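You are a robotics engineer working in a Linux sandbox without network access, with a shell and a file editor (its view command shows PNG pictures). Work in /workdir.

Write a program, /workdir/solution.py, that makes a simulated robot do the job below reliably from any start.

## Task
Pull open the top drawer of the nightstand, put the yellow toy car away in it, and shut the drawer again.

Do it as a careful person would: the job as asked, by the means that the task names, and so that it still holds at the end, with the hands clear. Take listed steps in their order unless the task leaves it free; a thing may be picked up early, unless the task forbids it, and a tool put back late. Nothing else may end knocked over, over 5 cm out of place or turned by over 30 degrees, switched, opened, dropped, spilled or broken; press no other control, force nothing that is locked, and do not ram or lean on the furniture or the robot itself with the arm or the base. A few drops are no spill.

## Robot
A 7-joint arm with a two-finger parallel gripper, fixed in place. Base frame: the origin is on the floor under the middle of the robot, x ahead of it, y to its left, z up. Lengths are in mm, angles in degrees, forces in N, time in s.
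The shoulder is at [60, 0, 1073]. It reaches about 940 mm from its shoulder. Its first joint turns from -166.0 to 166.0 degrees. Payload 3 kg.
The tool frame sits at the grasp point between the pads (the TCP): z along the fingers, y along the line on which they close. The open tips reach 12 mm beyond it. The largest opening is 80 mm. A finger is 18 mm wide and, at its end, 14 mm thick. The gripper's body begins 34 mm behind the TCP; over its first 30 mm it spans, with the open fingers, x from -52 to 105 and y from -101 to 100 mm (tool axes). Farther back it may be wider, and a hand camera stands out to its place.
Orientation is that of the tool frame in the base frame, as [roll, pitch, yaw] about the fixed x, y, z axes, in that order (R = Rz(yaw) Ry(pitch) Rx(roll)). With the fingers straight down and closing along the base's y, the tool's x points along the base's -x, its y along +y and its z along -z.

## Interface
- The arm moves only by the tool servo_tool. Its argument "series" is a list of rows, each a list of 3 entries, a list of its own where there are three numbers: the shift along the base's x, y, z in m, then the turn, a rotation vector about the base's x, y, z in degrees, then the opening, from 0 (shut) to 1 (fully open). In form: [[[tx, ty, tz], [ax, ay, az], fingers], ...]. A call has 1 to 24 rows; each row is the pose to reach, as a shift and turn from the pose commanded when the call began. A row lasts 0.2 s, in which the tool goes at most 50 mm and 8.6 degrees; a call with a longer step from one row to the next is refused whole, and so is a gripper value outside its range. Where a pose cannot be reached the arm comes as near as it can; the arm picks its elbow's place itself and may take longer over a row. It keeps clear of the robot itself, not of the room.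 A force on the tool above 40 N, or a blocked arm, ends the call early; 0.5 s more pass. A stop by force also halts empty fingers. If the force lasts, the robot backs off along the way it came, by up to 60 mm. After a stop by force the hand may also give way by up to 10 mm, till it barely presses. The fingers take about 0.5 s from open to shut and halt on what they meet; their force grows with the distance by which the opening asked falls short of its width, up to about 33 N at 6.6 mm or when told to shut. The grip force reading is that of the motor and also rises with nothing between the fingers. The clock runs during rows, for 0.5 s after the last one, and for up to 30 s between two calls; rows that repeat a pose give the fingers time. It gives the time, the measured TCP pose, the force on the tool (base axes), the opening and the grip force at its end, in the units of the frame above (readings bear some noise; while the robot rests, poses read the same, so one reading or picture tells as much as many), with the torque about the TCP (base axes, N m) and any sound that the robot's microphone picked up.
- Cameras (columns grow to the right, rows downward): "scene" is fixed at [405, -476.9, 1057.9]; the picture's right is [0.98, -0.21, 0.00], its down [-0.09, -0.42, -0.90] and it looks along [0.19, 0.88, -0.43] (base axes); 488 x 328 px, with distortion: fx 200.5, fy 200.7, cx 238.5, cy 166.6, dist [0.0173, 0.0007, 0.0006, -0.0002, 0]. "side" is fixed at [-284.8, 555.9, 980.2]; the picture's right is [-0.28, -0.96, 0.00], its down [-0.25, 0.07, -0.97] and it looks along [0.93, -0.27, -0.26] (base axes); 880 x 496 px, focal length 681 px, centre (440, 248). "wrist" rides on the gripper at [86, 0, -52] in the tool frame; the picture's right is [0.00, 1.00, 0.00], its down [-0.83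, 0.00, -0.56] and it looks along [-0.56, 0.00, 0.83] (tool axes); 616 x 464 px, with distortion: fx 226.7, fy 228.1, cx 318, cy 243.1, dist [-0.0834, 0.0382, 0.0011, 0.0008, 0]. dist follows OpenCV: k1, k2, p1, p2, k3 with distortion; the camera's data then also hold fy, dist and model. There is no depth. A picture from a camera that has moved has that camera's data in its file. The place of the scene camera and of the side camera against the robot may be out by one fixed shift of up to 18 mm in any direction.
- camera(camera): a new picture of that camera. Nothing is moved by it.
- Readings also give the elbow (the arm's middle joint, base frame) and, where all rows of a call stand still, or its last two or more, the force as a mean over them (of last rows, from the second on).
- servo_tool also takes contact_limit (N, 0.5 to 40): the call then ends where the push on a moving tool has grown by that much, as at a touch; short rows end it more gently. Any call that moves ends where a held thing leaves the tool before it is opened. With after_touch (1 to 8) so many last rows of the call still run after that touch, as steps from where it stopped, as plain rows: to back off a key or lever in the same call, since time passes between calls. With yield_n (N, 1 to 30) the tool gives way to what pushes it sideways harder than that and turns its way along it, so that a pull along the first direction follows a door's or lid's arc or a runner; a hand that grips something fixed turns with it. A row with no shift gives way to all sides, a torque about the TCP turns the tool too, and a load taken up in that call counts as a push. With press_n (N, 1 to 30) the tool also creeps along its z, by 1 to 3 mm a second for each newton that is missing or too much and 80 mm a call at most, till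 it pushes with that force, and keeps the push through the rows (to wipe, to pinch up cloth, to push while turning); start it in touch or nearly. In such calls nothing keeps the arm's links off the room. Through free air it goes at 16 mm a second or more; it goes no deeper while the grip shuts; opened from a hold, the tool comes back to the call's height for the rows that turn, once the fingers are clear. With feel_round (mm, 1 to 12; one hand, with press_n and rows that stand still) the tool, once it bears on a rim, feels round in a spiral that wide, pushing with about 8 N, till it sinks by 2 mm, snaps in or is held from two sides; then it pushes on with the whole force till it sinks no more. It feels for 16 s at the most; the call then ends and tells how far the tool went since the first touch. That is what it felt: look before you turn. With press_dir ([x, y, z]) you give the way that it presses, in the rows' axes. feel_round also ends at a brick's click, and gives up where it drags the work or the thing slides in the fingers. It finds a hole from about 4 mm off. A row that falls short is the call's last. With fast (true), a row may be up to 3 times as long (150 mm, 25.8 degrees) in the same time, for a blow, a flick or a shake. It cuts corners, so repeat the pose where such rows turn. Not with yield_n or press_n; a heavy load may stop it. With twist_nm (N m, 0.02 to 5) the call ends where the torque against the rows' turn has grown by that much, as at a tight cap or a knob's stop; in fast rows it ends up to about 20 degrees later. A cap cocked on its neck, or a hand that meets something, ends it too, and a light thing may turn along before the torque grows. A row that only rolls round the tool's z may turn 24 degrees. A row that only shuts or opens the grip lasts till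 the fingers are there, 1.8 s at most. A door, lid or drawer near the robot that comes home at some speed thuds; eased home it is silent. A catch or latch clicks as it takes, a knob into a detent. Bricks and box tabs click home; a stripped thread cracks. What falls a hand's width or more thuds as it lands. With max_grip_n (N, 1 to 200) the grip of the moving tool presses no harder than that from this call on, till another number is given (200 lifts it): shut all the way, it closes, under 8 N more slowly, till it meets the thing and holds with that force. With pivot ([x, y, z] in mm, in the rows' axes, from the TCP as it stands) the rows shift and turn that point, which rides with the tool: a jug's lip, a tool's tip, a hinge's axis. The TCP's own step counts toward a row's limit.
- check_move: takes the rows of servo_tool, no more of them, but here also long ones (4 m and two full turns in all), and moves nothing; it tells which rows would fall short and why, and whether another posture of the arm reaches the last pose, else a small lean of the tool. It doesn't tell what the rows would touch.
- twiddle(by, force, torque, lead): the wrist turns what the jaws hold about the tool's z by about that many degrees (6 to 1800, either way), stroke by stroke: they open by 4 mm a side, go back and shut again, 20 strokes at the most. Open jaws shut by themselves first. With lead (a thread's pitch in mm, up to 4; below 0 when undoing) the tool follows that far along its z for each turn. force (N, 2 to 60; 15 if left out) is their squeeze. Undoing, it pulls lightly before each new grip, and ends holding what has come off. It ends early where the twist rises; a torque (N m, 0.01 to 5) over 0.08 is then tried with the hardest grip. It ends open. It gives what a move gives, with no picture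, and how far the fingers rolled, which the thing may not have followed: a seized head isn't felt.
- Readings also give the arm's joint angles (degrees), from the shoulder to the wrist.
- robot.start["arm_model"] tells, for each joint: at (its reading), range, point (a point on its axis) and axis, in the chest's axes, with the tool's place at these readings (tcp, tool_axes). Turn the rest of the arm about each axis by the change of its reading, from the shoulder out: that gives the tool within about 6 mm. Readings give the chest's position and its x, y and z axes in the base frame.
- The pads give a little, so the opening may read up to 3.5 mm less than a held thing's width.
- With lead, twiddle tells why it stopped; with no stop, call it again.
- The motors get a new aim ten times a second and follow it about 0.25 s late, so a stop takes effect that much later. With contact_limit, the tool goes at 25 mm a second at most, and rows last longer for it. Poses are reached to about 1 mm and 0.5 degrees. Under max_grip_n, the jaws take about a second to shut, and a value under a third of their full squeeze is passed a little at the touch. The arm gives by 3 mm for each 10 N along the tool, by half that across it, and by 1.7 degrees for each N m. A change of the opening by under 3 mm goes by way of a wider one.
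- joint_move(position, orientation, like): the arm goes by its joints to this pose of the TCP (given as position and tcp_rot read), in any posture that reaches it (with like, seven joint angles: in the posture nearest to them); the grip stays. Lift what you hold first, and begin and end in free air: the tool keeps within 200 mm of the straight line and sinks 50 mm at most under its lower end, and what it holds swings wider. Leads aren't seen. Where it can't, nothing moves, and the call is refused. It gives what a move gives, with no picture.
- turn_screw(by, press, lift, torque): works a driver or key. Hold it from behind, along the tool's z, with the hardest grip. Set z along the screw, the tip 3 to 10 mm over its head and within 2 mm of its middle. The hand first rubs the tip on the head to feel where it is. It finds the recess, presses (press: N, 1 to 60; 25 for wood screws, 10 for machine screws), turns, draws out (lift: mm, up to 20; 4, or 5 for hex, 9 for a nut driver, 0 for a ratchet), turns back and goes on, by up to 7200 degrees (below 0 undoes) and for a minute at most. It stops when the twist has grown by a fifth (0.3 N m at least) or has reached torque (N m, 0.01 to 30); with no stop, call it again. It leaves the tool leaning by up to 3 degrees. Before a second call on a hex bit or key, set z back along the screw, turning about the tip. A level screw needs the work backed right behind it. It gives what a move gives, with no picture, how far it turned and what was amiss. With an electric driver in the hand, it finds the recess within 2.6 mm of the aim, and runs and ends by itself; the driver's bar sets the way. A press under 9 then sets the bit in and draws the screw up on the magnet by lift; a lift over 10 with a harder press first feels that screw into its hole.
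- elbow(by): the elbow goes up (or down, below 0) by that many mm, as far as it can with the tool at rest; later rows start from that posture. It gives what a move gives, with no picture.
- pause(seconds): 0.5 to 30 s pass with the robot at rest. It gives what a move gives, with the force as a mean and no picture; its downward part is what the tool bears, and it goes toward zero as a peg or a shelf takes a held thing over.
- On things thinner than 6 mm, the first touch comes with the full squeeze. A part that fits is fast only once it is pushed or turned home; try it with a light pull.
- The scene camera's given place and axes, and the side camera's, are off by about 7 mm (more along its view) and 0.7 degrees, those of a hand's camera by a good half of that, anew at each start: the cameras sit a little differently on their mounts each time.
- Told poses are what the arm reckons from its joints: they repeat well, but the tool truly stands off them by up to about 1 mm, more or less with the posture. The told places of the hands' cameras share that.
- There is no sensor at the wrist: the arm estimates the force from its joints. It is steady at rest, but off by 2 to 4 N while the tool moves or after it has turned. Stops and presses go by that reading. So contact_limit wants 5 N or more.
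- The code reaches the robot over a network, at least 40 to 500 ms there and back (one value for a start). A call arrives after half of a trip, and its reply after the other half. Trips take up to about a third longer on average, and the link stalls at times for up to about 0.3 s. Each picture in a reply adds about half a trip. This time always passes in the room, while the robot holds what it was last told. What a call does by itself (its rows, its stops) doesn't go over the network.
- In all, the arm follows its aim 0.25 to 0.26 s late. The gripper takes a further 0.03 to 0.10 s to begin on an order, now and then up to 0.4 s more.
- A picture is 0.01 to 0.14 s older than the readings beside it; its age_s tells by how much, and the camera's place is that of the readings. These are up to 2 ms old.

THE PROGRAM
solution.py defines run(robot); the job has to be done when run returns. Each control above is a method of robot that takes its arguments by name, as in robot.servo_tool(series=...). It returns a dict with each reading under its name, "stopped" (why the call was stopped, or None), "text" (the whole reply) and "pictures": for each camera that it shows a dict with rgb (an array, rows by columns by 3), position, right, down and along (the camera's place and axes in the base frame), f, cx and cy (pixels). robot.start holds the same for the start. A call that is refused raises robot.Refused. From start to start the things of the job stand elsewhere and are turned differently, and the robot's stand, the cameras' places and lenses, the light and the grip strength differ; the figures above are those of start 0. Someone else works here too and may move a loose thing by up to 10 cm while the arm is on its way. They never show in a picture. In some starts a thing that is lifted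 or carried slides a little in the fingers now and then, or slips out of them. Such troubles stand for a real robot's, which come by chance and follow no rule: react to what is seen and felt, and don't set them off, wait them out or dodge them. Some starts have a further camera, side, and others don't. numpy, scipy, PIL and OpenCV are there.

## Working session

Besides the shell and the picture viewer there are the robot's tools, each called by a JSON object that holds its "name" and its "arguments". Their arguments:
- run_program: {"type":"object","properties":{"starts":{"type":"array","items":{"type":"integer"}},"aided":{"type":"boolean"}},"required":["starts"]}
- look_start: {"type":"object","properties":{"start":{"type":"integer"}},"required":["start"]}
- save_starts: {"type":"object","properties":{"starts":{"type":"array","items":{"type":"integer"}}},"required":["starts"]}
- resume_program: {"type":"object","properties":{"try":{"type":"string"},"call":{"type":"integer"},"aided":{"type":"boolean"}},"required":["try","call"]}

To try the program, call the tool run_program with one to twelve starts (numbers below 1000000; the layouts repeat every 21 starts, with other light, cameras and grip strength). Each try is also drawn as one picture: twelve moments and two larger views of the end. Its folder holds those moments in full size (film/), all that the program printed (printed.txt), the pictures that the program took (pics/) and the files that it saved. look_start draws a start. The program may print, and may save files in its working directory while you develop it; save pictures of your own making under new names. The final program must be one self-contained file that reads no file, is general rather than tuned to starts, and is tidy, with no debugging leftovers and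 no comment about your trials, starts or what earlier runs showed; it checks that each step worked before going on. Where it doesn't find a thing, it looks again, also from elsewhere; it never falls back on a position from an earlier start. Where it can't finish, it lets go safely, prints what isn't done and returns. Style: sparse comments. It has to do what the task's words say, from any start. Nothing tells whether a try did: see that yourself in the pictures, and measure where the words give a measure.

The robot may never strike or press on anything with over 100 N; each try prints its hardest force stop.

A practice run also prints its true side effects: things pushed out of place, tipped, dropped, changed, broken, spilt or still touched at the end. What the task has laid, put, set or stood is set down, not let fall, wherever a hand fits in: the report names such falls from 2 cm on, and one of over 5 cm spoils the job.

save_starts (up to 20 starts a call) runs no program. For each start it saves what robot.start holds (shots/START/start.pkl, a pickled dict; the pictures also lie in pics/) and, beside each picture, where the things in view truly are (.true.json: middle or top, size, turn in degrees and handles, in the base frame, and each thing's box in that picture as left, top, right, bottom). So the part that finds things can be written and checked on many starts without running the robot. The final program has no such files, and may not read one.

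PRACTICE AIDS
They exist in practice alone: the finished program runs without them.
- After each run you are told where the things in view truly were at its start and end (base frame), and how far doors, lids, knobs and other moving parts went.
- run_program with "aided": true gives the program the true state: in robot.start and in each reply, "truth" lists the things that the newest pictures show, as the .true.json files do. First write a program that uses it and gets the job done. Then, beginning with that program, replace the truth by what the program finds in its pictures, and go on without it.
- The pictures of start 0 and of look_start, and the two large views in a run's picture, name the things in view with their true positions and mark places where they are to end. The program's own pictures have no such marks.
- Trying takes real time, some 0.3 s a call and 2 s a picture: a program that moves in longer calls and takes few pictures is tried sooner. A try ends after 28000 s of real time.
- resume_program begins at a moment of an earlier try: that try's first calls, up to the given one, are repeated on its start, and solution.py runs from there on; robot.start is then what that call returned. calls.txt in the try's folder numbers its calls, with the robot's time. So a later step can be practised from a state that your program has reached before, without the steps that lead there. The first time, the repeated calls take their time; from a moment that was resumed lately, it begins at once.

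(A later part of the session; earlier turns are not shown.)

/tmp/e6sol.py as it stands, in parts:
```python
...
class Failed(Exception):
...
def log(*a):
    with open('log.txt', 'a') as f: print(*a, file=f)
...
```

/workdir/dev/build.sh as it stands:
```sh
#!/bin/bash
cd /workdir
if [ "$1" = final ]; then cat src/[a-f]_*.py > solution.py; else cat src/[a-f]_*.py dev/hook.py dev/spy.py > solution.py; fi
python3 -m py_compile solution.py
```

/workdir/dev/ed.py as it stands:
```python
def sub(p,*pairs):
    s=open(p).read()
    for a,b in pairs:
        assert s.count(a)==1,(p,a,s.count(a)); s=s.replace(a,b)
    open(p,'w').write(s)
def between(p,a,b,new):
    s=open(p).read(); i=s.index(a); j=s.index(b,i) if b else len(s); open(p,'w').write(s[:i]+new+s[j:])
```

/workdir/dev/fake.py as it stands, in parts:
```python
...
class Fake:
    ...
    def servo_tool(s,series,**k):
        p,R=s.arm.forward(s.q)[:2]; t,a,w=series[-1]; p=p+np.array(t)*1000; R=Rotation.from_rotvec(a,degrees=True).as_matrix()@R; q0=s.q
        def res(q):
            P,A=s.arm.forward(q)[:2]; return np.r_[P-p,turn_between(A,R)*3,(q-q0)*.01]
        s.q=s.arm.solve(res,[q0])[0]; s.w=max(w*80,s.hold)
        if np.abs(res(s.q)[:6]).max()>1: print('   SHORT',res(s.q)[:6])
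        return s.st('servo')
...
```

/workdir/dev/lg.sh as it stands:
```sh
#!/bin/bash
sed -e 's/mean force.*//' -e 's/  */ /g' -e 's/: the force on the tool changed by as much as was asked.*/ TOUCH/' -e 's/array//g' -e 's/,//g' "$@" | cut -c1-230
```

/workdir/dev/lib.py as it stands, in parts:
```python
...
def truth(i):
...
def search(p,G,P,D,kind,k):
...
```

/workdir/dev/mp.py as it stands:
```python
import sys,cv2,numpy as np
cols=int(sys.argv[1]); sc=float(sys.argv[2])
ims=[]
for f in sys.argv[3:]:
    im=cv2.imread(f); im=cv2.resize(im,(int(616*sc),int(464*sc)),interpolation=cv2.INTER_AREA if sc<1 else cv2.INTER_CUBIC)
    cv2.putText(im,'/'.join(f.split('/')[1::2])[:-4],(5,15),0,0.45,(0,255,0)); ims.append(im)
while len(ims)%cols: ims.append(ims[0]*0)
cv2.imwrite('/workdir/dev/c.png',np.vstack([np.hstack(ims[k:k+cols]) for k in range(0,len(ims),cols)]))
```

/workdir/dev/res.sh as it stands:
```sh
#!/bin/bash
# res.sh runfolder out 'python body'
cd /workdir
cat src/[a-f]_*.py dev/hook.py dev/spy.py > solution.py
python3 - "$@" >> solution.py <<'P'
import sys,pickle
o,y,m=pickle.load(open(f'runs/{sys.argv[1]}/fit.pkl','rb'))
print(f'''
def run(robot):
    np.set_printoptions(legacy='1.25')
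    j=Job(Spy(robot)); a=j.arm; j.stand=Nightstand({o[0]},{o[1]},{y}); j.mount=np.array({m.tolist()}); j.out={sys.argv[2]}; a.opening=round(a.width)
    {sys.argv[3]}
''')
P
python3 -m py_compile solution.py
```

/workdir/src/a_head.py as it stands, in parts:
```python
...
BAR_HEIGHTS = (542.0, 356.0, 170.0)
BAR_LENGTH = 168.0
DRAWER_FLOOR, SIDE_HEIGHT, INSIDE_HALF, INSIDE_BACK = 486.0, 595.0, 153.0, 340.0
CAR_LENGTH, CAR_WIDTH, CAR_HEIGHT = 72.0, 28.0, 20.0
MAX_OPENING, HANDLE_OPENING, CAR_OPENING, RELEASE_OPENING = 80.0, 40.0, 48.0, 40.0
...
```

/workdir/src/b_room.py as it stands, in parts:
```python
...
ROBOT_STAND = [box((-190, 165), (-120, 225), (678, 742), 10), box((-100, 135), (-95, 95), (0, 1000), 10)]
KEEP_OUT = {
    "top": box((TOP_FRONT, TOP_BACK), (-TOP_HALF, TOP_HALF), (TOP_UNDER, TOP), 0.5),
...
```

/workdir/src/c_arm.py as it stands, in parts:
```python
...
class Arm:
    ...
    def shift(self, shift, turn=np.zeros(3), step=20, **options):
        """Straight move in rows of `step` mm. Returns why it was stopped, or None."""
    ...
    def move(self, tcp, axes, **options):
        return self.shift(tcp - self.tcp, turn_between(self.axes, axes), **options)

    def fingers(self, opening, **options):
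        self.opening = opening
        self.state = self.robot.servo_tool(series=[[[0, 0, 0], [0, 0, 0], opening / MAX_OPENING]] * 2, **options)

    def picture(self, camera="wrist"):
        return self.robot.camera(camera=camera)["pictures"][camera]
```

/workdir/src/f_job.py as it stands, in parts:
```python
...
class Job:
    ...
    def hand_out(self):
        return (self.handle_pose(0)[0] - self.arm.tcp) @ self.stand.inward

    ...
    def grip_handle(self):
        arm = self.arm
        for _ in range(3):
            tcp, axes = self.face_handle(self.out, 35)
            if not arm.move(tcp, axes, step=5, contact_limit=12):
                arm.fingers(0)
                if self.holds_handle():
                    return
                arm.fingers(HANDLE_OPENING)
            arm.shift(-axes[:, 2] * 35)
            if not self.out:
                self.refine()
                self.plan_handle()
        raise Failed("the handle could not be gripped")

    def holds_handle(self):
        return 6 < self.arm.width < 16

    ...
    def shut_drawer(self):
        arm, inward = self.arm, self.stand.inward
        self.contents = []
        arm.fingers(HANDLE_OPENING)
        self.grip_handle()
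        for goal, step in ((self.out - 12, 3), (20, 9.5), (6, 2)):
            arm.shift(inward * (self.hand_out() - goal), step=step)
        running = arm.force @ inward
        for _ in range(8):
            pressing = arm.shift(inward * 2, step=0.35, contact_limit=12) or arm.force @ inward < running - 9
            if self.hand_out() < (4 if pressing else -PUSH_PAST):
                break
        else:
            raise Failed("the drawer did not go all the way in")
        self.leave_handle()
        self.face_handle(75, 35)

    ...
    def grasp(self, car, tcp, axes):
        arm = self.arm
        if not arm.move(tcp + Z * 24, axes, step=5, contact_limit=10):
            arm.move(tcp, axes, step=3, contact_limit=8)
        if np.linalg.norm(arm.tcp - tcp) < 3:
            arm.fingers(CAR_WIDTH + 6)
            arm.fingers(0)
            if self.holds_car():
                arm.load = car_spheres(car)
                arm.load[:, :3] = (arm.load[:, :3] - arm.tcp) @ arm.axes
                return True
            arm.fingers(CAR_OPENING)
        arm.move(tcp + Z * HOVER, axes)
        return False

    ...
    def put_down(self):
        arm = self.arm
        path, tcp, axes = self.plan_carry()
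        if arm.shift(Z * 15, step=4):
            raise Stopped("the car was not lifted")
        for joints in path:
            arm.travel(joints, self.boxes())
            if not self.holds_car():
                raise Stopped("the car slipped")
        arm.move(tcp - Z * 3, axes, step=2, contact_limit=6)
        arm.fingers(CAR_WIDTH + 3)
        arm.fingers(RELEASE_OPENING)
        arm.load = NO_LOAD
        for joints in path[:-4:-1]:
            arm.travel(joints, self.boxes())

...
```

{"name": "run_program", "arguments": {"starts": [73,86,87,89,90,92,95,98], "aided": true}}

```text
start 73: the program ran to its end; ended at 136 s after 73 calls; force stops 0; side effects: none; picture: runs/017_start73/film.png
truly, at the start (base frame, mm): top nightstand drawer middle [867.0, 21.0, 523.0], slid to -0.0 (shut 0.0, open 250.0); toy car middle [804.0, -221.0, 703.0], turned 117.0 degrees; front wheel middle [794.0, -202.0, 697.0], turned to 0.0 degrees (shut 0.0, open 360.0); rear wheel middle [813.0, -240.0, 697.0], turned to 0.0 degrees (shut 0.0, open 360.0); toy car middle [806.0, -72.0, 747.0], turned 118.0 degrees; front wheel middle [838.0, -23.0, 821.0], turned to -0.0 degrees (shut 0.0, open 360.0); toy car middle [851.0, -7.0, 826.0], turned -128.0 degrees
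truly, at the end (base frame, mm): top nightstand drawer middle [867.0, 21.0, 523.0], slid to 0.1 (shut 0.0, open 250.0); toy car middle [887.0, -9.0, 498.0], turned 137.0 degrees; toy car middle [806.0, -72.0, 747.0], turned 118.0 degrees; middle nightstand drawer middle [867.0, 21.0, 337.0], slid to 0.0 (shut 0.0, open 250.0); big book middle [899.0, -12.0, 713.0], turned -65.0 degrees; front wheel middle [838.0, -23.0, 821.0], turned to -0.0 degrees (shut 0.0, open 360.0); toy car middle [851.0, -7.0, 826.0], turned -128.0 degrees; wooden box middle [914.0, 17.0, 768.0], turned -65.0 degrees; rear wheel middle [864.0, 10.0, 821.0], turned to -0.0 degrees (shut 0.0, open 360.0); wooden lid middle [914.0, 17.0, 806.0], turned -65.0 degrees; baseball cap middle [886.0, 194.0, 799.0], turned -155.0 degrees
truly, parts that move: top nightstand drawer slides from 0 (shut) to 250 (open) mm: -0 at the start, -0 to 243.2 on the way, 0.1 at the end; front wheel turns from 0 (shut) to 360 (open) degrees: 0 at the start, 0 to 0 on the way, 0 at the end; rear wheel turns from 0 (shut) to 360 (open) degrees: 0 at the start, -32.8 to 0 on the way, -0 at the end; front wheel turns from 0 (shut) to 360 (open) degrees: -0 at the start, -0 to -0 on the way, -0 at the end; front wheel turns from 0 (shut) to 360 (open) degrees: -0 at the start, -0 to 45.5 on the way, -0 at the end; front wheel turns from 0 (shut) to 360 (open) degrees: 0 at the start, 0 to 0 on the way, 0 at the end; rear wheel turns from 0 (shut) to 360 (open) degrees: 0 at the start, 0 to 0 on the way, 0 at the end; rear wheel turns from 0 (shut) to 360 (open) degrees: -0 at the start, -0 to -0 on the way, -0 at the end

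start 86: the program ran to its end; ended at 159 s after 82 calls; force stops 0; side effects: none; picture: runs/017_start86/film.png
truly, at the start (base frame, mm): top nightstand drawer middle [917.0, 21.0, 523.0], slid to -0.0 (shut 0.0, open 250.0); toy car middle [800.0, -222.0, 703.0], turned -161.0 degrees; front wheel middle [780.0, -229.0, 697.0], turned to 0.0 degrees (shut 0.0, open 360.0)
truly, at the end (base frame, mm): top nightstand drawer middle [917.0, 21.0, 523.0], slid to -0.0 (shut 0.0, open 250.0); toy car middle [940.0, 53.0, 498.0], turned -137.0 degrees; front wheel middle [925.0, 39.0, 492.0], turned to -524.6 degrees (shut 0.0, open 360.0); front wheel middle [846.0, -53.0, 742.0], turned to 0.0 degrees (shut 0.0, open 360.0); toy car middle [856.0, -72.0, 747.0], turned 118.0 degrees; rear wheel middle [955.0, 68.0, 492.0], turned to -674.3 degrees (shut 0.0, open 360.0); middle nightstand drawer middle [917.0, 21.0, 337.0], slid to 0.0 (shut 0.0, open 250.0); big book middle [949.0, -12.0, 713.0], turned -65.0 degrees; front wheel middle [888.0, -23.0, 821.0], turned to -0.0 degrees (shut 0.0, open 360.0); toy car middle [901.0, -7.0, 826.0], turned -128.0 degrees; wooden box middle [964.0, 18.0, 768.0], turned -65.0 degrees; rear wheel middle [914.0, 10.0, 821.0], turned to -0.0 degrees (shut 0.0, open 360.0); wooden lid middle [964.0, 18.0, 806.0], turned -65.0 degrees; baseball cap middle [936.0, 194.0, 799.0], turned -155.0 degrees
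truly, parts that move: top nightstand drawer slides from 0 (shut) to 250 (open) mm: -0 at the start, -0 to 244.1 on the way, -0 at the end; front wheel turns from 0 (shut) to 360 (open) degrees: 0 at the start, -528.7 to 0 on the way, -528.7 at the end; front wheel turns from 0 (shut) to 360 (open) degrees: -0 at the start, -0 to -0 on the way, -0 at the end; front wheel turns from 0 (shut) to 360 (open) degrees: 0 at the start, 0 to 0 on the way, 0 at the end; rear wheel turns from 0 (shut) to 360 (open) degrees: -0 at the start, -0 to -0 on the way, -0 at the end; front wheel turns from 0 (shut) to 360 (open) degrees: 0 at the start, 0 to 0 on the way, 0 at the end; rear wheel turns from 0 (shut) to 360 (open) degrees: 0 at the start, 0 to 0 on the way, 0 at the end; rear wheel turns from 0 (shut) to 360 (open) degrees: 0 at the start, 0 to 0 on the way, 0 at the end

start 87: the program ran to its end; ended at 137 s after 53 calls; force stops 1, the hardest at 40 N; side effects: car yellow on the floor; picture: runs/017_start87/film.png
truly, at the start (base frame, mm): top nightstand drawer middle [669.0, 698.0, 523.0], slid to -0.0 (shut 0.0, open 250.0); toy car middle [795.0, 456.0, 703.0], turned -149.0 degrees
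truly, at the end (base frame, mm): top nightstand drawer middle [669.0, 698.0, 523.0], slid to -0.0 (shut 0.0, open 250.0); toy car middle [836.0, 381.0, 8.0], turned 108.0 degrees; front wheel middle [671.0, 596.0, 742.0], turned to 0.0 degrees (shut 0.0, open 360.0); toy car middle [691.0, 590.0, 747.0], turned 163.0 degrees; rear wheel middle [711.0, 584.0, 742.0], turned to 0.0 degrees (shut 0.0, open 360.0); big book middle [715.0, 699.0, 713.0], turned -20.0 degrees; middle nightstand drawer middle [669.0, 698.0, 337.0], slid to 0.0 (shut 0.0, open 250.0); front wheel middle [680.0, 647.0, 821.0], turned to -0.0 degrees (shut 0.0, open 360.0); toy car middle [677.0, 668.0, 826.0], turned -83.0 degrees; rear wheel middle [674.0, 688.0, 821.0], turned to -0.0 degrees (shut 0.0, open 360.0); wooden box middle [705.0, 730.0, 768.0], turned -20.0 degrees; wooden lid middle [705.0, 730.0, 806.0], turned -20.0 degrees; baseball cap middle [560.0, 835.0, 799.0], turned -110.0 degrees
truly, parts that move: top nightstand drawer slides from 0 (shut) to 250 (open) mm: -0 at the start, -0 to 245.4 on the way, -0 at the end; front wheel turns from 0 (shut) to 360 (open) degrees: -0 at the start, -0 to -0 on the way, -0 at the end; front wheel turns from 0 (shut) to 360 (open) degrees: 0 at the start, 0 to 0 on the way, 0 at the end; rear wheel turns from 0 (shut) to 360 (open) degrees: -0 at the start, -0 to -0 on the way, -0 at the end; rear wheel turns from 0 (shut) to 360 (open) degrees: 0 at the start, 0 to 0 on the way, 0 at the end; front wheel turns from 0 (shut) to 360 (open) degrees: 0 at the start, 0 to 0 on the way, 0 at the end; rear wheel turns from 0 (shut) to 360 (open) degrees: 0 at the start, 0 to 0 on the way, 0 at the end; middle nightstand drawer slides from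 0 (shut) to 250 (open) mm: 0 at the start, 0 to 0 on the way, 0 at the end
Gave up: the yellow car was not found.
Not done: putting the car in the drawer.

start 89: the program ran to its end; ended at 140 s after 75 calls; force stops 0; side effects: none; picture: runs/017_start89/film.png
truly, at the start (base frame, mm): top nightstand drawer middle [592.0, -633.0, 523.0], slid to -0.0 (shut 0.0, open 250.0); toy car middle [349.0, -743.0, 703.0], turned -145.0 degrees; front wheel middle [541.0, -644.0, 821.0], turned to -0.0 degrees (shut 0.0, open 360.0); front wheel middle [490.0, -636.0, 742.0], turned to 0.0 degrees (shut 0.0, open 360.0); toy car middle [562.0, -642.0, 826.0], turned -173.0 degrees; toy car middle [484.0, -656.0, 747.0], turned 73.0 degrees; rear wheel middle [582.0, -639.0, 821.0], turned to -0.0 degrees (shut 0.0, open 360.0); rear wheel middle [478.0, -676.0, 742.0], turned to 0.0 degrees (shut 0.0, open 360.0); rear wheel middle [366.0, -731.0, 697.0], turned to 0.0 degrees (shut 0.0, open 360.0); wooden lid middle [624.0, -670.0, 806.0], turned -110.0 degrees; front wheel middle [331.0, -755.0, 697.0], turned to 0.0 degrees (shut 0.0, open 360.0); wooden box middle [624.0, -670.0, 768.0], turned -110.0 degrees; big book middle [592.0, -679.0, 713.0], turned -110.0 degrees; baseball cap middle [728.0, -525.0, 799.0], turned 160.0 degrees
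truly, at the end (base frame, mm): top nightstand drawer middle [592.0, -633.0, 523.0], slid to -0.0 (shut 0.0, open 250.0); toy car middle [598.0, -664.0, 498.0], turned -89.0 degrees; rear wheel middle [597.0, -643.0, 492.0], turned to -40.8 degrees (shut 0.0, open 360.0); front wheel middle [490.0, -636.0, 742.0], turned to 0.0 degrees (shut 0.0, open 360.0); toy car middle [484.0, -656.0, 747.0], turned 73.0 degrees; front wheel middle [598.0, -685.0, 492.0], turned to 21.1 degrees (shut 0.0, open 360.0); middle nightstand drawer middle [592.0, -633.0, 337.0], slid to 0.0 (shut 0.0, open 250.0); big book middle [592.0, -679.0, 713.0], turned -110.0 degrees; front wheel middle [541.0, -644.0, 821.0], turned to -0.0 degrees (shut 0.0, open 360.0); toy car middle [562.0, -642.0, 826.0], turned -173.0 degrees; wooden box middle [624.0, -670.0, 768.0], turned -110.0 degrees; rear wheel middle [582.0, -639.0, 821.0], turned to -0.0 degrees (shut 0.0, open 360.0); wooden lid middle [624.0, -670.0, 806.0], turned -110.0 degrees; baseball cap middle [728.0, -525.0, 799.0], turned 160.0 degrees
truly, parts that move: top nightstand drawer slides from 0 (shut) to 250 (open) mm: -0 at the start, -0 to 244.8 on the way, -0 at the end; front wheel turns from 0 (shut) to 360 (open) degrees: -0 at the start, -0 to -0 on the way, -0 at the end; front wheel turns from 0 (shut) to 360 (open) degrees: 0 at the start, 0 to 0 on the way, 0 at the end; rear wheel turns from 0 (shut) to 360 (open) degrees: -0 at the start, -0 to -0 on the way, -0 at the end; rear wheel turns from 0 (shut) to 360 (open) degrees: 0 at the start, 0 to 0 on the way, 0 at the end; rear wheel turns from 0 (shut) to 360 (open) degrees: 0 at the start, -2.1 to 0 on the way, -2.1 at the end; front wheel turns from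 0 (shut) to 360 (open) degrees: 0 at the start, 0 to 0 on the way, 0 at the end; rear wheel turns from 0 (shut) to 360 (open) degrees: -0 at the start, -40.9 to -0 on the way, -40.8 at the end

start 90: the program ran to its end; ended at 150 s after 75 calls; force stops 0; side effects: none; picture: runs/017_start90/film.png
truly, at the start (base frame, mm): top nightstand drawer middle [775.0, 451.0, 523.0], slid to -0.0 (shut 0.0, open 250.0); toy car middle [880.0, 205.0, 703.0], turned -132.0 degrees
truly, at the end (base frame, mm): top nightstand drawer middle [775.0, 451.0, 523.0], slid to -0.0 (shut 0.0, open 250.0); toy car middle [818.0, 432.0, 498.0], turned -179.0 degrees; front wheel middle [797.0, 432.0, 492.0], turned to 13.2 degrees (shut 0.0, open 360.0); front wheel middle [777.0, 349.0, 742.0], turned to 0.0 degrees (shut 0.0, open 360.0); toy car middle [797.0, 343.0, 747.0], turned 163.0 degrees; rear wheel middle [839.0, 432.0, 492.0], turned to -23.1 degrees (shut 0.0, open 360.0); rear wheel middle [817.0, 337.0, 742.0], turned to 0.0 degrees (shut 0.0, open 360.0); middle nightstand drawer middle [774.0, 451.0, 337.0], slid to 0.0 (shut 0.0, open 250.0); big book middle [821.0, 451.0, 713.0], turned -20.0 degrees; front wheel middle [785.0, 400.0, 821.0], turned to -0.0 degrees (shut 0.0, open 360.0); toy car middle [783.0, 420.0, 826.0], turned -83.0 degrees; wooden box middle [811.0, 483.0, 768.0], turned -20.0 degrees; wooden lid middle [811.0, 483.0, 806.0], turned -20.0 degrees; baseball cap middle [666.0, 587.0, 799.0], turned -110.0 degrees
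truly, parts that move: top nightstand drawer slides from 0 (shut) to 250 (open) mm: -0 at the start, -0 to 242.9 on the way, -0 at the end; front wheel turns from 0 (shut) to 360 (open) degrees: -0 at the start, -0 to 9.6 on the way, 9.6 at the end; front wheel turns from 0 (shut) to 360 (open) degrees: -0 at the start, -0 to -0 on the way, -0 at the end; front wheel turns from 0 (shut) to 360 (open) degrees: 0 at the start, 0 to 0 on the way, 0 at the end; rear wheel turns from 0 (shut) to 360 (open) degrees: 0 at the start, 0 to 0 on the way, 0 at the end; front wheel turns from 0 (shut) to 360 (open) degrees: 0 at the start, 0 to 0 on the way, 0 at the end; rear wheel turns from 0 (shut) to 360 (open) degrees: 0 at the start, 0 to 0 on the way, 0 at the end; middle nightstand drawer slides from 0 (shut) to 250 (open) mm: 0 at the start, 0 to 0 on the way, 0 at the end

start 92: the program ran to its end; ended at 156 s after 76 calls; force stops 0; side effects: none; picture: runs/017_start92/film.png
truly, at the start (base frame, mm): top nightstand drawer middle [917.0, 21.0, 523.0], slid to -0.0 (shut 0.0, open 250.0); toy car middle [811.0, -226.0, 703.0], turned -113.0 degrees; front wheel middle [803.0, -245.0, 697.0], turned to 0.0 degrees (shut 0.0, open 360.0); rear wheel middle [819.0, -207.0, 697.0], turned to 0.0 degrees (shut 0.0, open 360.0); front wheel middle [846.0, -53.0, 742.0], turned to 0.0 degrees (shut 0.0, open 360.0); toy car middle [856.0, -72.0, 747.0], turned 118.0 degrees
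truly, at the end (base frame, mm): top nightstand drawer middle [916.0, 21.0, 523.0], slid to 0.3 (shut 0.0, open 250.0); toy car middle [934.0, 40.0, 498.0], turned -138.0 degrees; front wheel middle [846.0, -53.0, 742.0], turned to 0.0 degrees (shut 0.0, open 360.0); toy car middle [856.0, -72.0, 747.0], turned 118.0 degrees; rear wheel middle [950.0, 54.0, 492.0], turned to -0.8 degrees (shut 0.0, open 360.0); rear wheel middle [866.0, -90.0, 742.0], turned to 0.0 degrees (shut 0.0, open 360.0); middle nightstand drawer middle [917.0, 21.0, 337.0], slid to 0.0 (shut 0.0, open 250.0); big book middle [949.0, -12.0, 713.0], turned -65.0 degrees; toy car middle [901.0, -7.0, 826.0], turned -128.0 degrees; wooden box middle [964.0, 18.0, 768.0], turned -65.0 degrees; wooden lid middle [964.0, 18.0, 806.0], turned -65.0 degrees; baseball cap middle [936.0, 194.0, 799.0], turned -155.0 degrees
truly, parts that move: top nightstand drawer slides from 0 (shut) to 250 (open) mm: -0 at the start, -0 to 243.9 on the way, 0.3 at the end; front wheel turns from 0 (shut) to 360 (open) degrees: 0 at the start, 0 to 0.3 on the way, 0.3 at the end; rear wheel turns from 0 (shut) to 360 (open) degrees: 0 at the start, -7.2 to 0 on the way, -7.2 at the end; front wheel turns from 0 (shut) to 360 (open) degrees: 0 at the start, 0 to 0 on the way, 0 at the end; front wheel turns from 0 (shut) to 360 (open) degrees: -0 at the start, -0 to 2.1 on the way, 0 at the end; front wheel turns from 0 (shut) to 360 (open) degrees: -0 at the start, -0 to -0 on the way, -0 at the end; rear wheel turns from 0 (shut) to 360 (open) degrees: 0 at the start, 0 to 0 on the way, 0 at the end; rear wheel turns from 0 (shut) to 360 (open) degrees: 0 at the start, 0 to 0 on the way, 0 at the end

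start 95: the program ran to its end; ended at 185 s after 81 calls; force stops 0; side effects: none; picture: runs/017_start95/film.png
truly, at the start (base frame, mm): top nightstand drawer middle [917.0, 21.0, 523.0], slid to -0.0 (shut 0.0, open 250.0); toy car middle [889.0, -228.0, 703.0], turned -171.0 degrees; star cushion middle [339.0, -655.0, 755.0]
truly, at the end (base frame, mm): top nightstand drawer middle [917.0, 21.0, 523.0], slid to -0.0 (shut 0.0, open 250.0); toy car middle [934.0, 9.0, 498.0], turned 138.0 degrees; front wheel middle [918.0, 23.0, 492.0], turned to 533.7 degrees (shut 0.0, open 360.0); front wheel middle [846.0, -53.0, 742.0], turned to 0.0 degrees (shut 0.0, open 360.0); toy car middle [856.0, -72.0, 747.0], turned 118.0 degrees; rear wheel middle [866.0, -90.0, 742.0], turned to 0.0 degrees (shut 0.0, open 360.0); middle nightstand drawer middle [917.0, 21.0, 337.0], slid to 0.0 (shut 0.0, open 250.0); big book middle [949.0, -12.0, 713.0], turned -65.0 degrees; front wheel middle [888.0, -23.0, 821.0], turned to -0.0 degrees (shut 0.0, open 360.0); toy car middle [901.0, -7.0, 826.0], turned -128.0 degrees; wooden box middle [964.0, 18.0, 768.0], turned -65.0 degrees; rear wheel middle [914.0, 10.0, 821.0], turned to -0.0 degrees (shut 0.0, open 360.0); wooden lid middle [964.0, 18.0, 806.0], turned -65.0 degrees; baseball cap middle [936.0, 194.0, 799.0], turned -155.0 degrees
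truly, parts that move: top nightstand drawer slides from 0 (shut) to 250 (open) mm: -0 at the start, -0 to 245.1 on the way, -0 at the end; front wheel turns from 0 (shut) to 360 (open) degrees: -0 at the start, -0 to 528.8 on the way, 528.8 at the end; front wheel turns from 0 (shut) to 360 (open) degrees: -0 at the start, -0 to -0 on the way, -0 at the end; front wheel turns from 0 (shut) to 360 (open) degrees: 0 at the start, 0 to 0 on the way, 0 at the end; rear wheel turns from 0 (shut) to 360 (open) degrees: -0 at the start, -0 to -0 on the way, -0 at the end; rear wheel turns from 0 (shut) to 360 (open) degrees: 0 at the start, 0 to 0 on the way, 0 at the end; front wheel turns from 0 (shut) to 360 (open) degrees: 0 at the start, 0 to 0 on the way, 0 at the end; rear wheel turns from 0 (shut) to 360 (open) degrees: 0 at the start, 0 to 0 on the way, 0 at the end

start 98: the program ran to its end; ended at 158 s after 83 calls; force stops 0; side effects: none; picture: runs/017_start98/film.png
truly, at the start (base frame, mm): top nightstand drawer middle [628.0, -669.0, 523.0], slid to -0.0 (shut 0.0, open 250.0); toy car middle [423.0, -789.0, 703.0], turned 143.0 degrees
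truly, at the end (base frame, mm): top nightstand drawer middle [628.0, -669.0, 523.0], slid to -0.0 (shut 0.0, open 250.0); toy car middle [602.0, -723.0, 498.0], turned 92.0 degrees; front wheel middle [602.0, -702.0, 492.0], turned to 348.8 degrees (shut 0.0, open 360.0); front wheel middle [526.0, -671.0, 742.0], turned to 0.0 degrees (shut 0.0, open 360.0); toy car middle [519.0, -691.0, 747.0], turned 73.0 degrees; rear wheel middle [513.0, -711.0, 742.0], turned to 0.0 degrees (shut 0.0, open 360.0); middle nightstand drawer middle [628.0, -668.0, 337.0], slid to 0.0 (shut 0.0, open 250.0); big book middle [628.0, -715.0, 713.0], turned -110.0 degrees; front wheel middle [576.0, -679.0, 821.0], turned to -0.0 degrees (shut 0.0, open 360.0); toy car middle [597.0, -677.0, 826.0], turned -173.0 degrees; wooden box middle [659.0, -705.0, 768.0], turned -110.0 degrees; rear wheel middle [618.0, -674.0, 821.0], turned to -0.0 degrees (shut 0.0, open 360.0); wooden lid middle [659.0, -705.0, 806.0], turned -110.0 degrees; baseball cap middle [764.0, -560.0, 799.0], turned 160.0 degrees
truly, parts that move: top nightstand drawer slides from 0 (shut) to 250 (open) mm: -0 at the start, -0 to 244.1 on the way, -0 at the end; front wheel turns from 0 (shut) to 360 (open) degrees: -0 at the start, -0 to -0 on the way, -0 at the end; front wheel turns from 0 (shut) to 360 (open) degrees: 0 at the start, 0 to 0 on the way, 0 at the end; rear wheel turns from 0 (shut) to 360 (open) degrees: -0 at the start, -0 to -0 on the way, -0 at the end; rear wheel turns from 0 (shut) to 360 (open) degrees: 0 at the start, 0 to 0 on the way, 0 at the end; front wheel turns from 0 (shut) to 360 (open) degrees: 0 at the start, 0 to 0 on the way, 0 at the end; rear wheel turns from 0 (shut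) to 360 (open) degrees: 0 at the start, 0 to 0 on the way, 0 at the end; middle nightstand drawer slides from 0 (shut) to 250 (open) mm: 0 at the start, 0 to 0 on the way, 0 at the end
```

```bash
cd /workdir && dev/lg.sh runs/017_start87/log.txt | sed -n '/refine/p;/shot 5/,/shot 12/p' | cut -c1-230; ls runs/017_start87/pics/*.png; python3 dev/mp.py 3 0.8 $(ls runs/017_start87/pics/*wrist.png | sed -n 7,9p)  $(ls runs/017_start87/film/*.png | sed -n 5,7p)
```

```text
## refine (([557.  586.8 0. ]) 45.02 ([-1.1 -1.6 -3.1 0.3 0.  -0. ]) 0.86 [[555.0 585.0 542.0]] None)
shot 5 wrist [795.0 456.0 703.0] -149.0 0 245.1
joint 68.3 [724.0 463.2 866.1] [ 32 51 3 86 -8 10 -174] F [1.2 -3.7 0.2] w 40.3 0.1 
shot 6 wrist [795.0 456.0 703.0] -149.0 0 245.1
## car_on_top (([ 78.8 -261.7 701. ]) -196 'err along/across' ([-3.2 0.1]) -2)
## plan_grasp (([ 32. 90. -1. 37. -2. 18. -175.]) 1.9)
## plan_press (([ 31. 83. -1. 40. -22. 39. -127.]) ([794.9 410.9 724.3]) 0)
servo 73.9 [723.6 464.2 865.9] [ 32 51 3 86 -8 10 -174] F [1.3 -3.6 0.0] w 79.9 0.0 
joint 76.4 [776.9 413.0 760.2] [ 32 70 0 58 -26 34 -123] F [-1.5 -3.4 -0.9] w 79.9 0.0 heard: thud
shot 7 wrist [939.0 553.0 42.0] -6.0 62 245.1
## car_on_top None
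joint 79.5 [723.8 464.3 866.0] [ 32 51 3 86 -7 10 -175] F [-0.8 -2.8 0.5] w 79.9 0.0 
shot 8 wrist [836.0 381.0 8.0] 108.0 178 245.1
## car_on_top None
joint 82.2 [780.0 507.6 865.1] [ 33 66 4 57 -8 20 -176] F [-1.6 -4.5 -1.2] w 79.9 0.1 
joint 84.1 [796.5 536.3 867.1] [ 34 82 5 29 -7 30 -178] F [0.5 -4.5 -0.6] w 79.9 0.0 
shot 9 wrist [836.0 381.0 8.0] 108.0 178 245.1
## car_on_top None
joint 87.0 [775.2 514.2 882.1] [ 33 64 4 61 -9 16 -174] F [-0.8 -4.7 -1.3] w 79.9 0.1 
joint 89.5 [602.1 471.9 865.5] [ 39 38 1 110 -7 -2 -174] F [0.7 -5.3 -0.9] w 79.9 0.1 
shot 10 wrist [836.0 381.0 8.0] 108.0 178 245.1
## car_on_top None
joint 92.6 [471.2 590.6 865.7] [ 54 38 0 110 -4 -2 -176] F [0.6 -4.0 -1.0] w 79.9 0.1 
shot 11 wrist [836.0 381.0 8.0] 108.0 178 245.1
## car_on_top None
servo 95.6 [470.5 590.7 865.5] [ 54 38 0 110 -4 -2 -176] F [0.7 -3.9 -1.4] w 40.1 0.0 
joint 103.1 [275.7 372.1 664.1] [ 61 41 -2 130 41 28 -95] F [0.3 -2.1 3.3] w 40.1 0.1 
joint 106.4 [220.9 378.4 599.8] [ 42 58 5 125 98 54 -8] F [1.0 -0.1 1.4] w 40.1 0.0 
joint 109.6 [378.2 366.6 551.9] [ 27 75 9 120 156 84 79] F [-1.6 1.3 1.3] w 40.1 0.1 
servo 111.9 [396.2 394.5 543.0] [ 18 79 17 113 151 76 73] F [0.7 -1.7 -0.6] w 40.1 0.0 
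servo 113.5 [395.5 393.8 542.2] [ 18 79 17 113 151 76 72] F [-1.6 -2.1 0.0] w 10.1 32.1 
servo 115.4 [404.9 402.9 542.2] [ 18 80 17 111 152 74 73] F [-1.6 -2.3 -0.1] w 10.1 32.5 
servo 121.8 [556.5 554.5 542.2] [ 32 95 20 58 151 42 87] F [-1.8 -1.9 -1.2] w 10.1 32.2 
servo 124.2 [566.8 564.5 542.5] [ 34 98 20 50 150 38 90] F [-1.1 -0.7 -5.1] w 10.1 32.5 
servo 126.4 [568.1 566.1 542.4] [ 34 99 20 49 150 38 90] F [-2.7 -1.6 -1.9] w 10.1 32.2 
servo 128.6 [569.0 566.9 542.2] [ 35 99 20 48 150 37 90] F [-2.5 -0.2 -1.5] w 10.1 32.1 
servo 130.9 [569.2 567.1 542.2] [ 37 98 16 48 153 38 93] F [-0.9 -1.4 -0.9] w 10.1 32.1 stopped in row 6 TOUCH
servo 133.2 [569.6 567.4 543.5] [ 37 98 16 49 153 39 92] F [0.3 -0.6 1.7] w 40.3 0.1 
servo 134.6 [549.3 538.5 552.2] [ 31 89 17 68 154 47 86] F [-0.4 0.3 0.2] w 40.3 0.1 
## leave_handle 1.4677390518899358
joint 136.4 [499.5 487.0 552.4] [ 32 81 12 89 157 60 86] F [-0.1 -1.0 0.9] w 40.3 0.0 
runs/017_start87/pics/000_scene.png
runs/017_start87/pics/000_side.png
runs/017_start87/pics/000_wrist.png
runs/017_start87/pics/003_wrist.png
runs/017_start87/pics/007_wrist.png
runs/017_start87/pics/009_wrist.png
runs/017_start87/pics/016_wrist.png
runs/017_start87/pics/032_wrist.png
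runs/017_start87/pics/034_wrist.png
runs/017_start87/pics/038_wrist.png
runs/017_start87/pics/041_wrist.png
runs/017_start87/pics/044_wrist.png
runs/017_start87/pics/048_wrist.png
runs/017_start87/pics/051_wrist.png
```

View /workdir/dev/c.png

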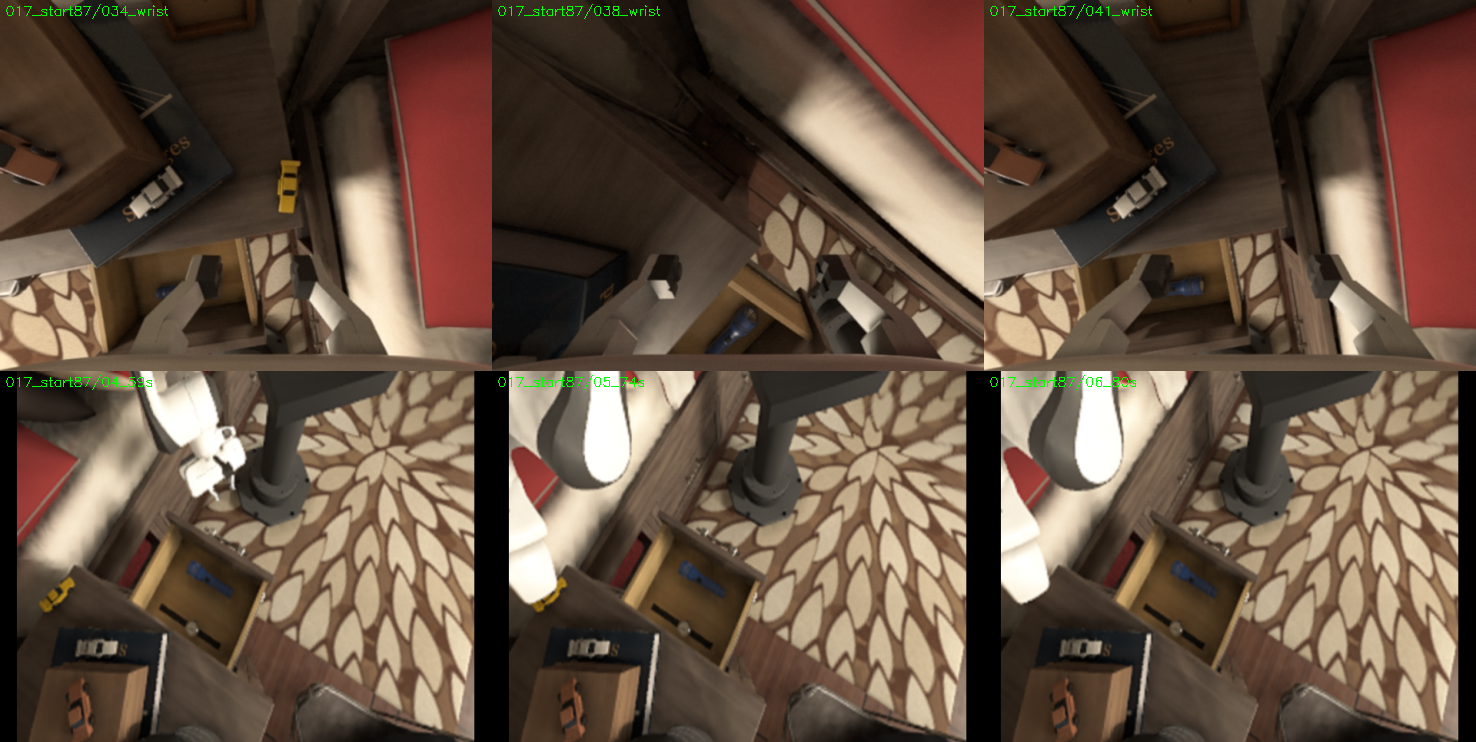

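```bash
cd /workdir && dev/lg.sh runs/017_start87/log.txt | sed -n '/shot 3/,/shot 5/p' | cut -c1-230; grep -h 'stopped' runs/017_start87/log.txt | head -1; cat > dev/moves.py <<'E'
import glob,re,sys,numpy as np
sys.path.insert(0,'dev'); import lib
for f in sorted(sum([glob.glob(p+'/log.txt') for p in sys.argv[1:]],[])):
    n=int(f.split('start')[1].split('/')[0]); h,yaw,_=lib.truth(n%21); R,o=lib.NF(h,yaw)
    last=None; between=[]
    for l in open(f):
        m=re.match(r'shot \d+ \w+ \[(.*?)\] (\S+)',l)
        if m:
            c=np.array(eval(m[1])); y=float(m[2])
            if last is not None and np.linalg.norm(c-last[0])>4:
                zs=[eval(re.search(r'\[.*?\]',b)[0]) for b in between]
                if zs and min(z[2] for z in zs)>735:
                    d=c-last[0]; print(f[5:-8],'from',((last[0]-o)@R).round(),'to',((c-o)@R).round(),'dist %.0f'%np.hypot(*d[:2]),'dir-yaw %.0f'%((np.degrees(np.arctan2(d[1],d[0]))-last[1]+180)%360-180),'dyaw',y-last[1],'tcp dists',[round(np.linalg.norm(z-last[0])) for z in zs],'z',zs[-1][2])
            last=(c,y); between=[]
        elif l.startswith(('joint','servo')): between.append(l)
E
python3 dev/moves.py 'runs/*'; ls runs
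```

```text
shot 3 wrist [795.0 456.0 703.0] -149.0 0 -0.0
servo 26.0 [482.2 412.6 770.0] [ 40 35 4 123 2 13 -18] F [1.1 -2.1 1.3] w 40.1 0.1 
joint 31.7 [440.1 407.8 661.9] [ 37 50 7 112 53 28 18] F [0.7 0.5 0.8] w 40.1 0.0 
joint 34.1 [419.1 472.3 600.7] [ 36 65 8 100 106 45 52] F [-1.1 1.9 0.5] w 40.1 0.0 
joint 36.4 [500.5 486.9 552.4] [ 32 81 12 88 157 60 87] F [0.8 3.5 1.4] w 40.1 0.0 
shot 4 wrist [795.0 456.0 703.0] -149.0 0 -0.0
## refine (([557.  586.8 0. ]) 45.02 ([-1.1 -1.6 -3.1 0.3 0.  -0. ]) 0.86 [[555.0 585.0 542.0]] None)
joint 39.8 [552.0 540.5 551.7] [ 35 89 13 66 156 47 92] F [-0.8 2.7 0.5] w 40.1 0.2 
servo 42.1 [570.5 567.8 543.7] [ 37 98 15 48 154 38 93] F [-0.6 0.4 1.0] w 40.1 0.0 
servo 43.2 [569.8 567.1 542.1] [ 37 98 15 48 154 39 93] F [-0.1 0.6 1.8] w 12.0 5.4 
servo 45.0 [561.6 558.9 542.3] [ 35 96 16 55 154 42 90] F [1.8 2.0 1.6] w 10.3 30.6 
servo 50.9 [397.0 394.2 542.2] [ 18 80 17 112 151 76 72] F [-0.1 1.8 1.3] w 10.3 31.0 
servo 52.4 [397.0 394.2 542.2] [ 18 79 17 113 152 75 72] F [-0.4 0.2 1.5] w 40.3 0.0 
servo 53.7 [378.9 366.0 552.1] [ 15 78 16 119 150 79 70] F [0.5 0.6 1.0] w 40.3 0.0 
## leave_handle 245.98538242397092
joint 59.0 [351.5 285.1 588.1] [ 25 56 7 126 107 38 -10] F [0.7 -1.6 0.3] w 40.3 0.1 
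joint 62.0 [529.0 205.9 750.8] [ 36 34 -2 133 63 -3 -88] F [0.7 -5.5 -0.3] w 40.3 0.1 
joint 65.3 [446.9 476.9 780.2] [ 58 38 -8 126 -9 -12 -163] F [0.3 -5.1 -1.0] w 40.3 0.0 
shot 5 wrist [795.0 456.0 703.0] -149.0 0 245.1
servo 43.2 [569.8, 567.1, 542.1] [ 37  98  15  48 154  39  93] F [-0.1, 0.6, 1.8] w 12.0 5.4 mean force: [-0.64, -0.14, 1.13] | stopped in row 1: the force on the tool passed its limit at 40 N (the readings are from after the stop); the commanded pose is now the measured one
006_start12 from [  98. -233.  704.] to [  94. -230.  703.] dist 5 dir-yaw 103 dyaw -1.0 tcp dists [79] z 764.0
009_start46 from [ 166. -248.  703.] to [ 257. -208.  703.] dist 99 dir-yaw -0 dyaw 0.0 tcp dists [214, 119, 77] z 762.4
016_start76 from [ 130. -238.  703.] to [ 199. -224.  703.] dist 70 dir-yaw 0 dyaw 0.0 tcp dists [193, 50] z 748.7
016_start82 from [ 102. -245.  703.] to [ 137. -250.  703.] dist 36 dir-yaw 180 dyaw 0.0 tcp dists [182, 43] z 741.6
017_start86 from [  44. -243.  703.] to [ 103. -223.  703.] dist 62 dir-yaw 180 dyaw 0.0 tcp dists [170, 105, 51] z 750.0
017_start87 from [  78. -261.  703.] to [ 249. -294.   42.] dist 174 dir-yaw -177 dyaw 143.0 tcp dists [178, 74] z 760.2
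017_start87 from [ 249. -294.   42.] to [  54. -343.    8.] dist 200 dir-yaw -115 dyaw 114.0 tcp dists [856] z 866.0
003_start7
004_start20
005_start6
006_start12
007_start21
007_start22
007_start24
007_start28
007_start30
007_start35
007_start38
007_start39
008_start1
008_start12
009_start42
009_start45
009_start46
009_start49
009_start51
009_start59
010_start49
011_start49
012_start49
013_start49
014_start49
015_start46
016_start63
016_start67
016_start73
016_start76
016_start81
016_start82
017_start73
017_start86
017_start87
017_start89
017_start90
017_start92
017_start95
017_start98
```

```bash
cd /workdir && grep -n '' runs/017_start87/calls.txt | sed -n 22,32p; dev/res.sh 017_start87 245 'q0=a.joints; q1=np.array([32,70,0,58,-26,34,-123.])
    for q in np.linspace(q0,q1,11)[4:]:
        a.swing(q); a.picture(); a.picture()'
```

```text
22:22 65.3 s joint_move
23:23 65.8 s camera
24:24 68.3 s joint_move
25:25 68.8 s camera
26:26 73.9 s servo_tool
27:27 76.4 s joint_move
28:28 76.8 s camera
29:29 79.5 s joint_move
30:30 79.9 s camera
31:31 82.2 s joint_move
32:32 84.1 s joint_move
```

{"name": "resume_program", "arguments": {"try": "017_start87", "call": 26, "aided": true}}

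```text
start 87: the program ran to its end; ended at 93 s after 21 calls; force stops 1, the hardest at 40 N; side effects: car yellow on the floor; picture: runs/018_start87/film.png
truly, at the start (base frame, mm): top nightstand drawer middle [669.0, 698.0, 523.0], slid to -0.0 (shut 0.0, open 250.0); toy car middle [795.0, 456.0, 703.0], turned -149.0 degrees
truly, at the end (base frame, mm): top nightstand drawer middle [495.0, 525.0, 523.0], slid to 245.1 (shut 0.0, open 250.0); toy car middle [999.0, 573.0, 8.0], turned 85.0 degrees; top nightstand drawer top [520.0, 549.0, 486.0], turned -45.0 degrees; rear wheel middle [711.0, 584.0, 742.0], turned to 0.0 degrees (shut 0.0, open 360.0); toy car middle [691.0, 590.0, 747.0], turned 163.0 degrees; front wheel middle [671.0, 596.0, 742.0], turned to 0.0 degrees (shut 0.0, open 360.0); front wheel middle [680.0, 647.0, 821.0], turned to -0.0 degrees (shut 0.0, open 360.0); toy car middle [677.0, 668.0, 826.0], turned -83.0 degrees; big book middle [715.0, 699.0, 713.0], turned -20.0 degrees; rear wheel middle [674.0, 688.0, 821.0], turned to -0.0 degrees (shut 0.0, open 360.0); wooden box middle [705.0, 730.0, 768.0], turned -20.0 degrees; wooden lid middle [705.0, 730.0, 806.0], turned -20.0 degrees; watch strap middle [636.0, 518.0, 487.0], turned to 0.0 degrees (shut 0.0, open 80.0); wooden clock middle [946.0, 703.0, 791.0], turned -45.0 degrees; watch strap middle [617.0, 537.0, 487.0], turned to 0.0 degrees (shut 0.0, open 80.0); watch strap middle [599.0, 555.0, 487.0], turned to 0.0 degrees (shut 0.0, open 80.0)
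truly, parts that move: top nightstand drawer slides from 0 (shut) to 250 (open) mm: -0 at the start, -0 to 245.1 on the way, 245.1 at the end; front wheel turns from 0 (shut) to 360 (open) degrees: -0 at the start, -0 to -0 on the way, -0 at the end; front wheel turns from 0 (shut) to 360 (open) degrees: 0 at the start, 0 to 0 on the way, 0 at the end; rear wheel turns from 0 (shut) to 360 (open) degrees: -0 at the start, -0 to -0 on the way, -0 at the end; rear wheel turns from 0 (shut) to 360 (open) degrees: 0 at the start, 0 to 0 on the way, 0 at the end; front wheel turns from 0 (shut) to 360 (open) degrees: 0 at the start, 0 to 0 on the way, 0 at the end; rear wheel turns from 0 (shut) to 360 (open) degrees: 0 at the start, 0 to 0 on the way, 0 at the end; middle nightstand drawer slides from 0 (shut) to 250 (open) mm: 0 at the start, 0 to 0 on the way, 0 at the end
```

```bash
cd /workdir && dev/lg.sh runs/018_start87/log.txt | cut -c1-150
```

```text
joint 75.6 [745.0 455.8 823.9] [ 33 58 1 75 -13 19 -155] F [-0.8 -3.9 0.6] w 79.9 0.0 
shot 1 wrist [795.0 456.0 703.0] -149.0 0 245.1
shot 2 wrist [795.0 456.0 703.0] -149.0 0 245.1
joint 78.2 [749.8 451.7 813.5] [ 32 60 1 72 -17 22 -149] F [-0.7 -3.4 1.4] w 79.9 0.2 
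shot 3 wrist [795.0 456.0 703.0] -149.0 0 245.1
shot 4 wrist [795.0 456.0 703.0] -149.0 0 245.1
joint 80.9 [754.7 447.7 803.4] [ 32 62 1 69 -19 24 -143] F [-1.1 -4.3 0.7] w 79.9 0.1 
shot 5 wrist [795.0 456.0 703.0] -149.0 0 245.1
shot 6 wrist [795.0 456.0 703.0] -149.0 0 245.1
joint 83.5 [759.4 441.8 792.9] [ 33 64 0 67 -18 26 -140] F [-0.1 -5.1 2.4] w 79.9 0.1 
shot 7 wrist [795.0 456.0 703.0] -149.0 0 245.1
shot 8 wrist [795.0 456.0 703.0] -149.0 0 245.1
joint 86.0 [764.3 436.1 784.3] [ 32 66 1 64 -23 29 -133] F [-0.5 -4.7 0.9] w 79.9 0.0 
shot 9 wrist [914.0 499.0 128.0] -67.0 41 245.1
shot 10 wrist [999.0 573.0 8.0] 85.0 179 245.1
joint 88.7 [768.3 430.4 774.8] [ 33 68 -1 61 -22 31 -129] F [-1.2 -3.6 1.2] w 79.9 0.1 
shot 11 wrist [999.0 573.0 8.0] 85.0 178 245.1
shot 12 wrist [999.0 573.0 8.0] 85.0 178 245.1
joint 91.4 [772.8 423.2 766.6] [ 32 70 0 58 -26 34 -122] F [0.1 -4.7 1.2] w 79.9 0.0 
shot 13 wrist [999.0 573.0 8.0] 85.0 178 245.1
shot 14 wrist [999.0 573.0 8.0] 85.0 178 245.1
```

```bash
cd /workdir && python3 - <<'E'
import sys; sys.path.insert(0,'dev')
from ed import *
between('src/c_arm.py','    def fingers','    def picture','''    def fingers(self, *openings):
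        self.opening = openings[-1]
        self.state = self.robot.servo_tool(
            series=[[[0, 0, 0], [0, 0, 0], opening / MAX_OPENING] for opening in (*openings, self.opening)])

    def grip(self, width):
        self.fingers(width + 8, width + 4, width, width - 4, 0)

''')
sub('src/f_job.py',('''                arm.fingers(0)
                if self.holds_handle():''','''                arm.grip(BAR_THICKNESS)
                if self.holds_handle():'''),('''            arm.fingers(CAR_WIDTH + 6)
            arm.fingers(0)
''','''            arm.grip(CAR_WIDTH)
'''),('''        arm.fingers(CAR_WIDTH + 3)
        arm.fingers(RELEASE_OPENING)
''','''        arm.fingers(CAR_WIDTH + 3, RELEASE_OPENING)
'''),("return 6 < self.arm.width < 16","return abs(self.arm.width - BAR_THICKNESS) < 5"))
sub('src/a_head.py',("BAR_LENGTH = 168.0","BAR_LENGTH, BAR_THICKNESS = 168.0, 11.0"))
E
for s in 73 86 89 90 92 95 98; do echo == $s; dev/lg.sh runs/017_start$s/log.txt | grep -E 'TOUCH|REFUSED|stopped|thud|short|reach|left|sound|heard|refine|None$' | cut -c1-150; done; dev/build.sh
```

```text
== 73
## refine (([707.1 20.3 0. ]) 0.17 ([ 3.8 2.9 -11.6 0.3 -0.2 -0.1]) 0.86 [[706.0 21.0 542.0]] None)
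== 86
## refine (([757.  22.9 0. ]) 0.04 ([-1.4 1.1 -0.1 -0.3 0.2 -0.2]) 0.9 [[756.0 21.0 542.0]] None)
== 89
## refine (([ 480.3 -520.6 0. ]) -44.92 ([ 3.7 0.3 -0.7 0.  -0.4 -0.2]) 0.9 [[479.0 -520.0 542.0]] None)
servo 131.4 [479.8 -521.6 541.3] [-66 87 10 81 152 68 -93] F [-4.4 -0.5 0.8] w 10.1 39.2 heard: thud
== 90
## refine (([660.8 338.8 0. ]) 45.02 ([ 5.2 -1.8 8.  0.2 0.1 0.5]) 0.9 [[661.0 338.0 542.0]] None)
== 92
## refine (([757.2 20.1 0. ]) 0.1 ([5.2 6.  3.  0.3 0.4 0.1]) 0.89 [[756.0 21.0 542.0]] None)
servo 104.7 [692.2 41.3 505.7] [ -16 85 18 79 -41 14 -198] F [0.6 -0.3 0.8] w 26.6 34.4 stopped in row 15 TOUCH
== 95
## refine (([757.1 19.9 0. ]) 0.28 ([ 2.  3.9 0.  -0.4 0.2 -0.3]) 0.83 [[756.0 21.0 542.0]] None)
servo 83.2 [856.9 -255.7 724.7] [ -16 84 1 37 -20 44 -128] F [0.9 0.0 1.8] w 79.9 0.1 stopped in row 19 TOUCH
== 98
## refine (([ 514.8 -555.5 0. ]) -44.86 ([-2.2 1.2 -6.6 0.2 0.6 0.2]) 0.84 [[514.0 -555.0 542.0]] None)
servo 67.3 [379.6 -782.6 724.4] [ -66 84 0 38 -24 38 -127] F [-0.8 -0.2 0.1] w 80.0 0.0 stopped in row 19 TOUCH
servo 147.7 [514.9 -555.6 541.5] [-62 92 9 67 154 61 -88] F [-4.8 -0.5 -2.0] w 10.3 38.7 heard: thud
```

```bash
cd /workdir && python3 - <<'E'
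import sys; sys.path.insert(0,'dev')
from ed import *
sub('src/f_job.py',('''            arm.shift(inward * (self.hand_out() - goal), step=step)
''','''            if arm.shift(inward * (self.hand_out() - goal), step=step):
                raise Failed("something blocks the drawer")
'''),('''        arm.move(tcp - Z * 3, axes, step=2, contact_limit=6)
''','''        arm.move(tcp - Z * 9, axes, step=1.5, contact_limit=6)
'''))
sub('src/b_room.py',("KEEP_OUT = {","KEEP_OUT = {  # the nightstand and its surroundings, in its frame"))
E
dev/build.sh
```

```text
(no output)
```

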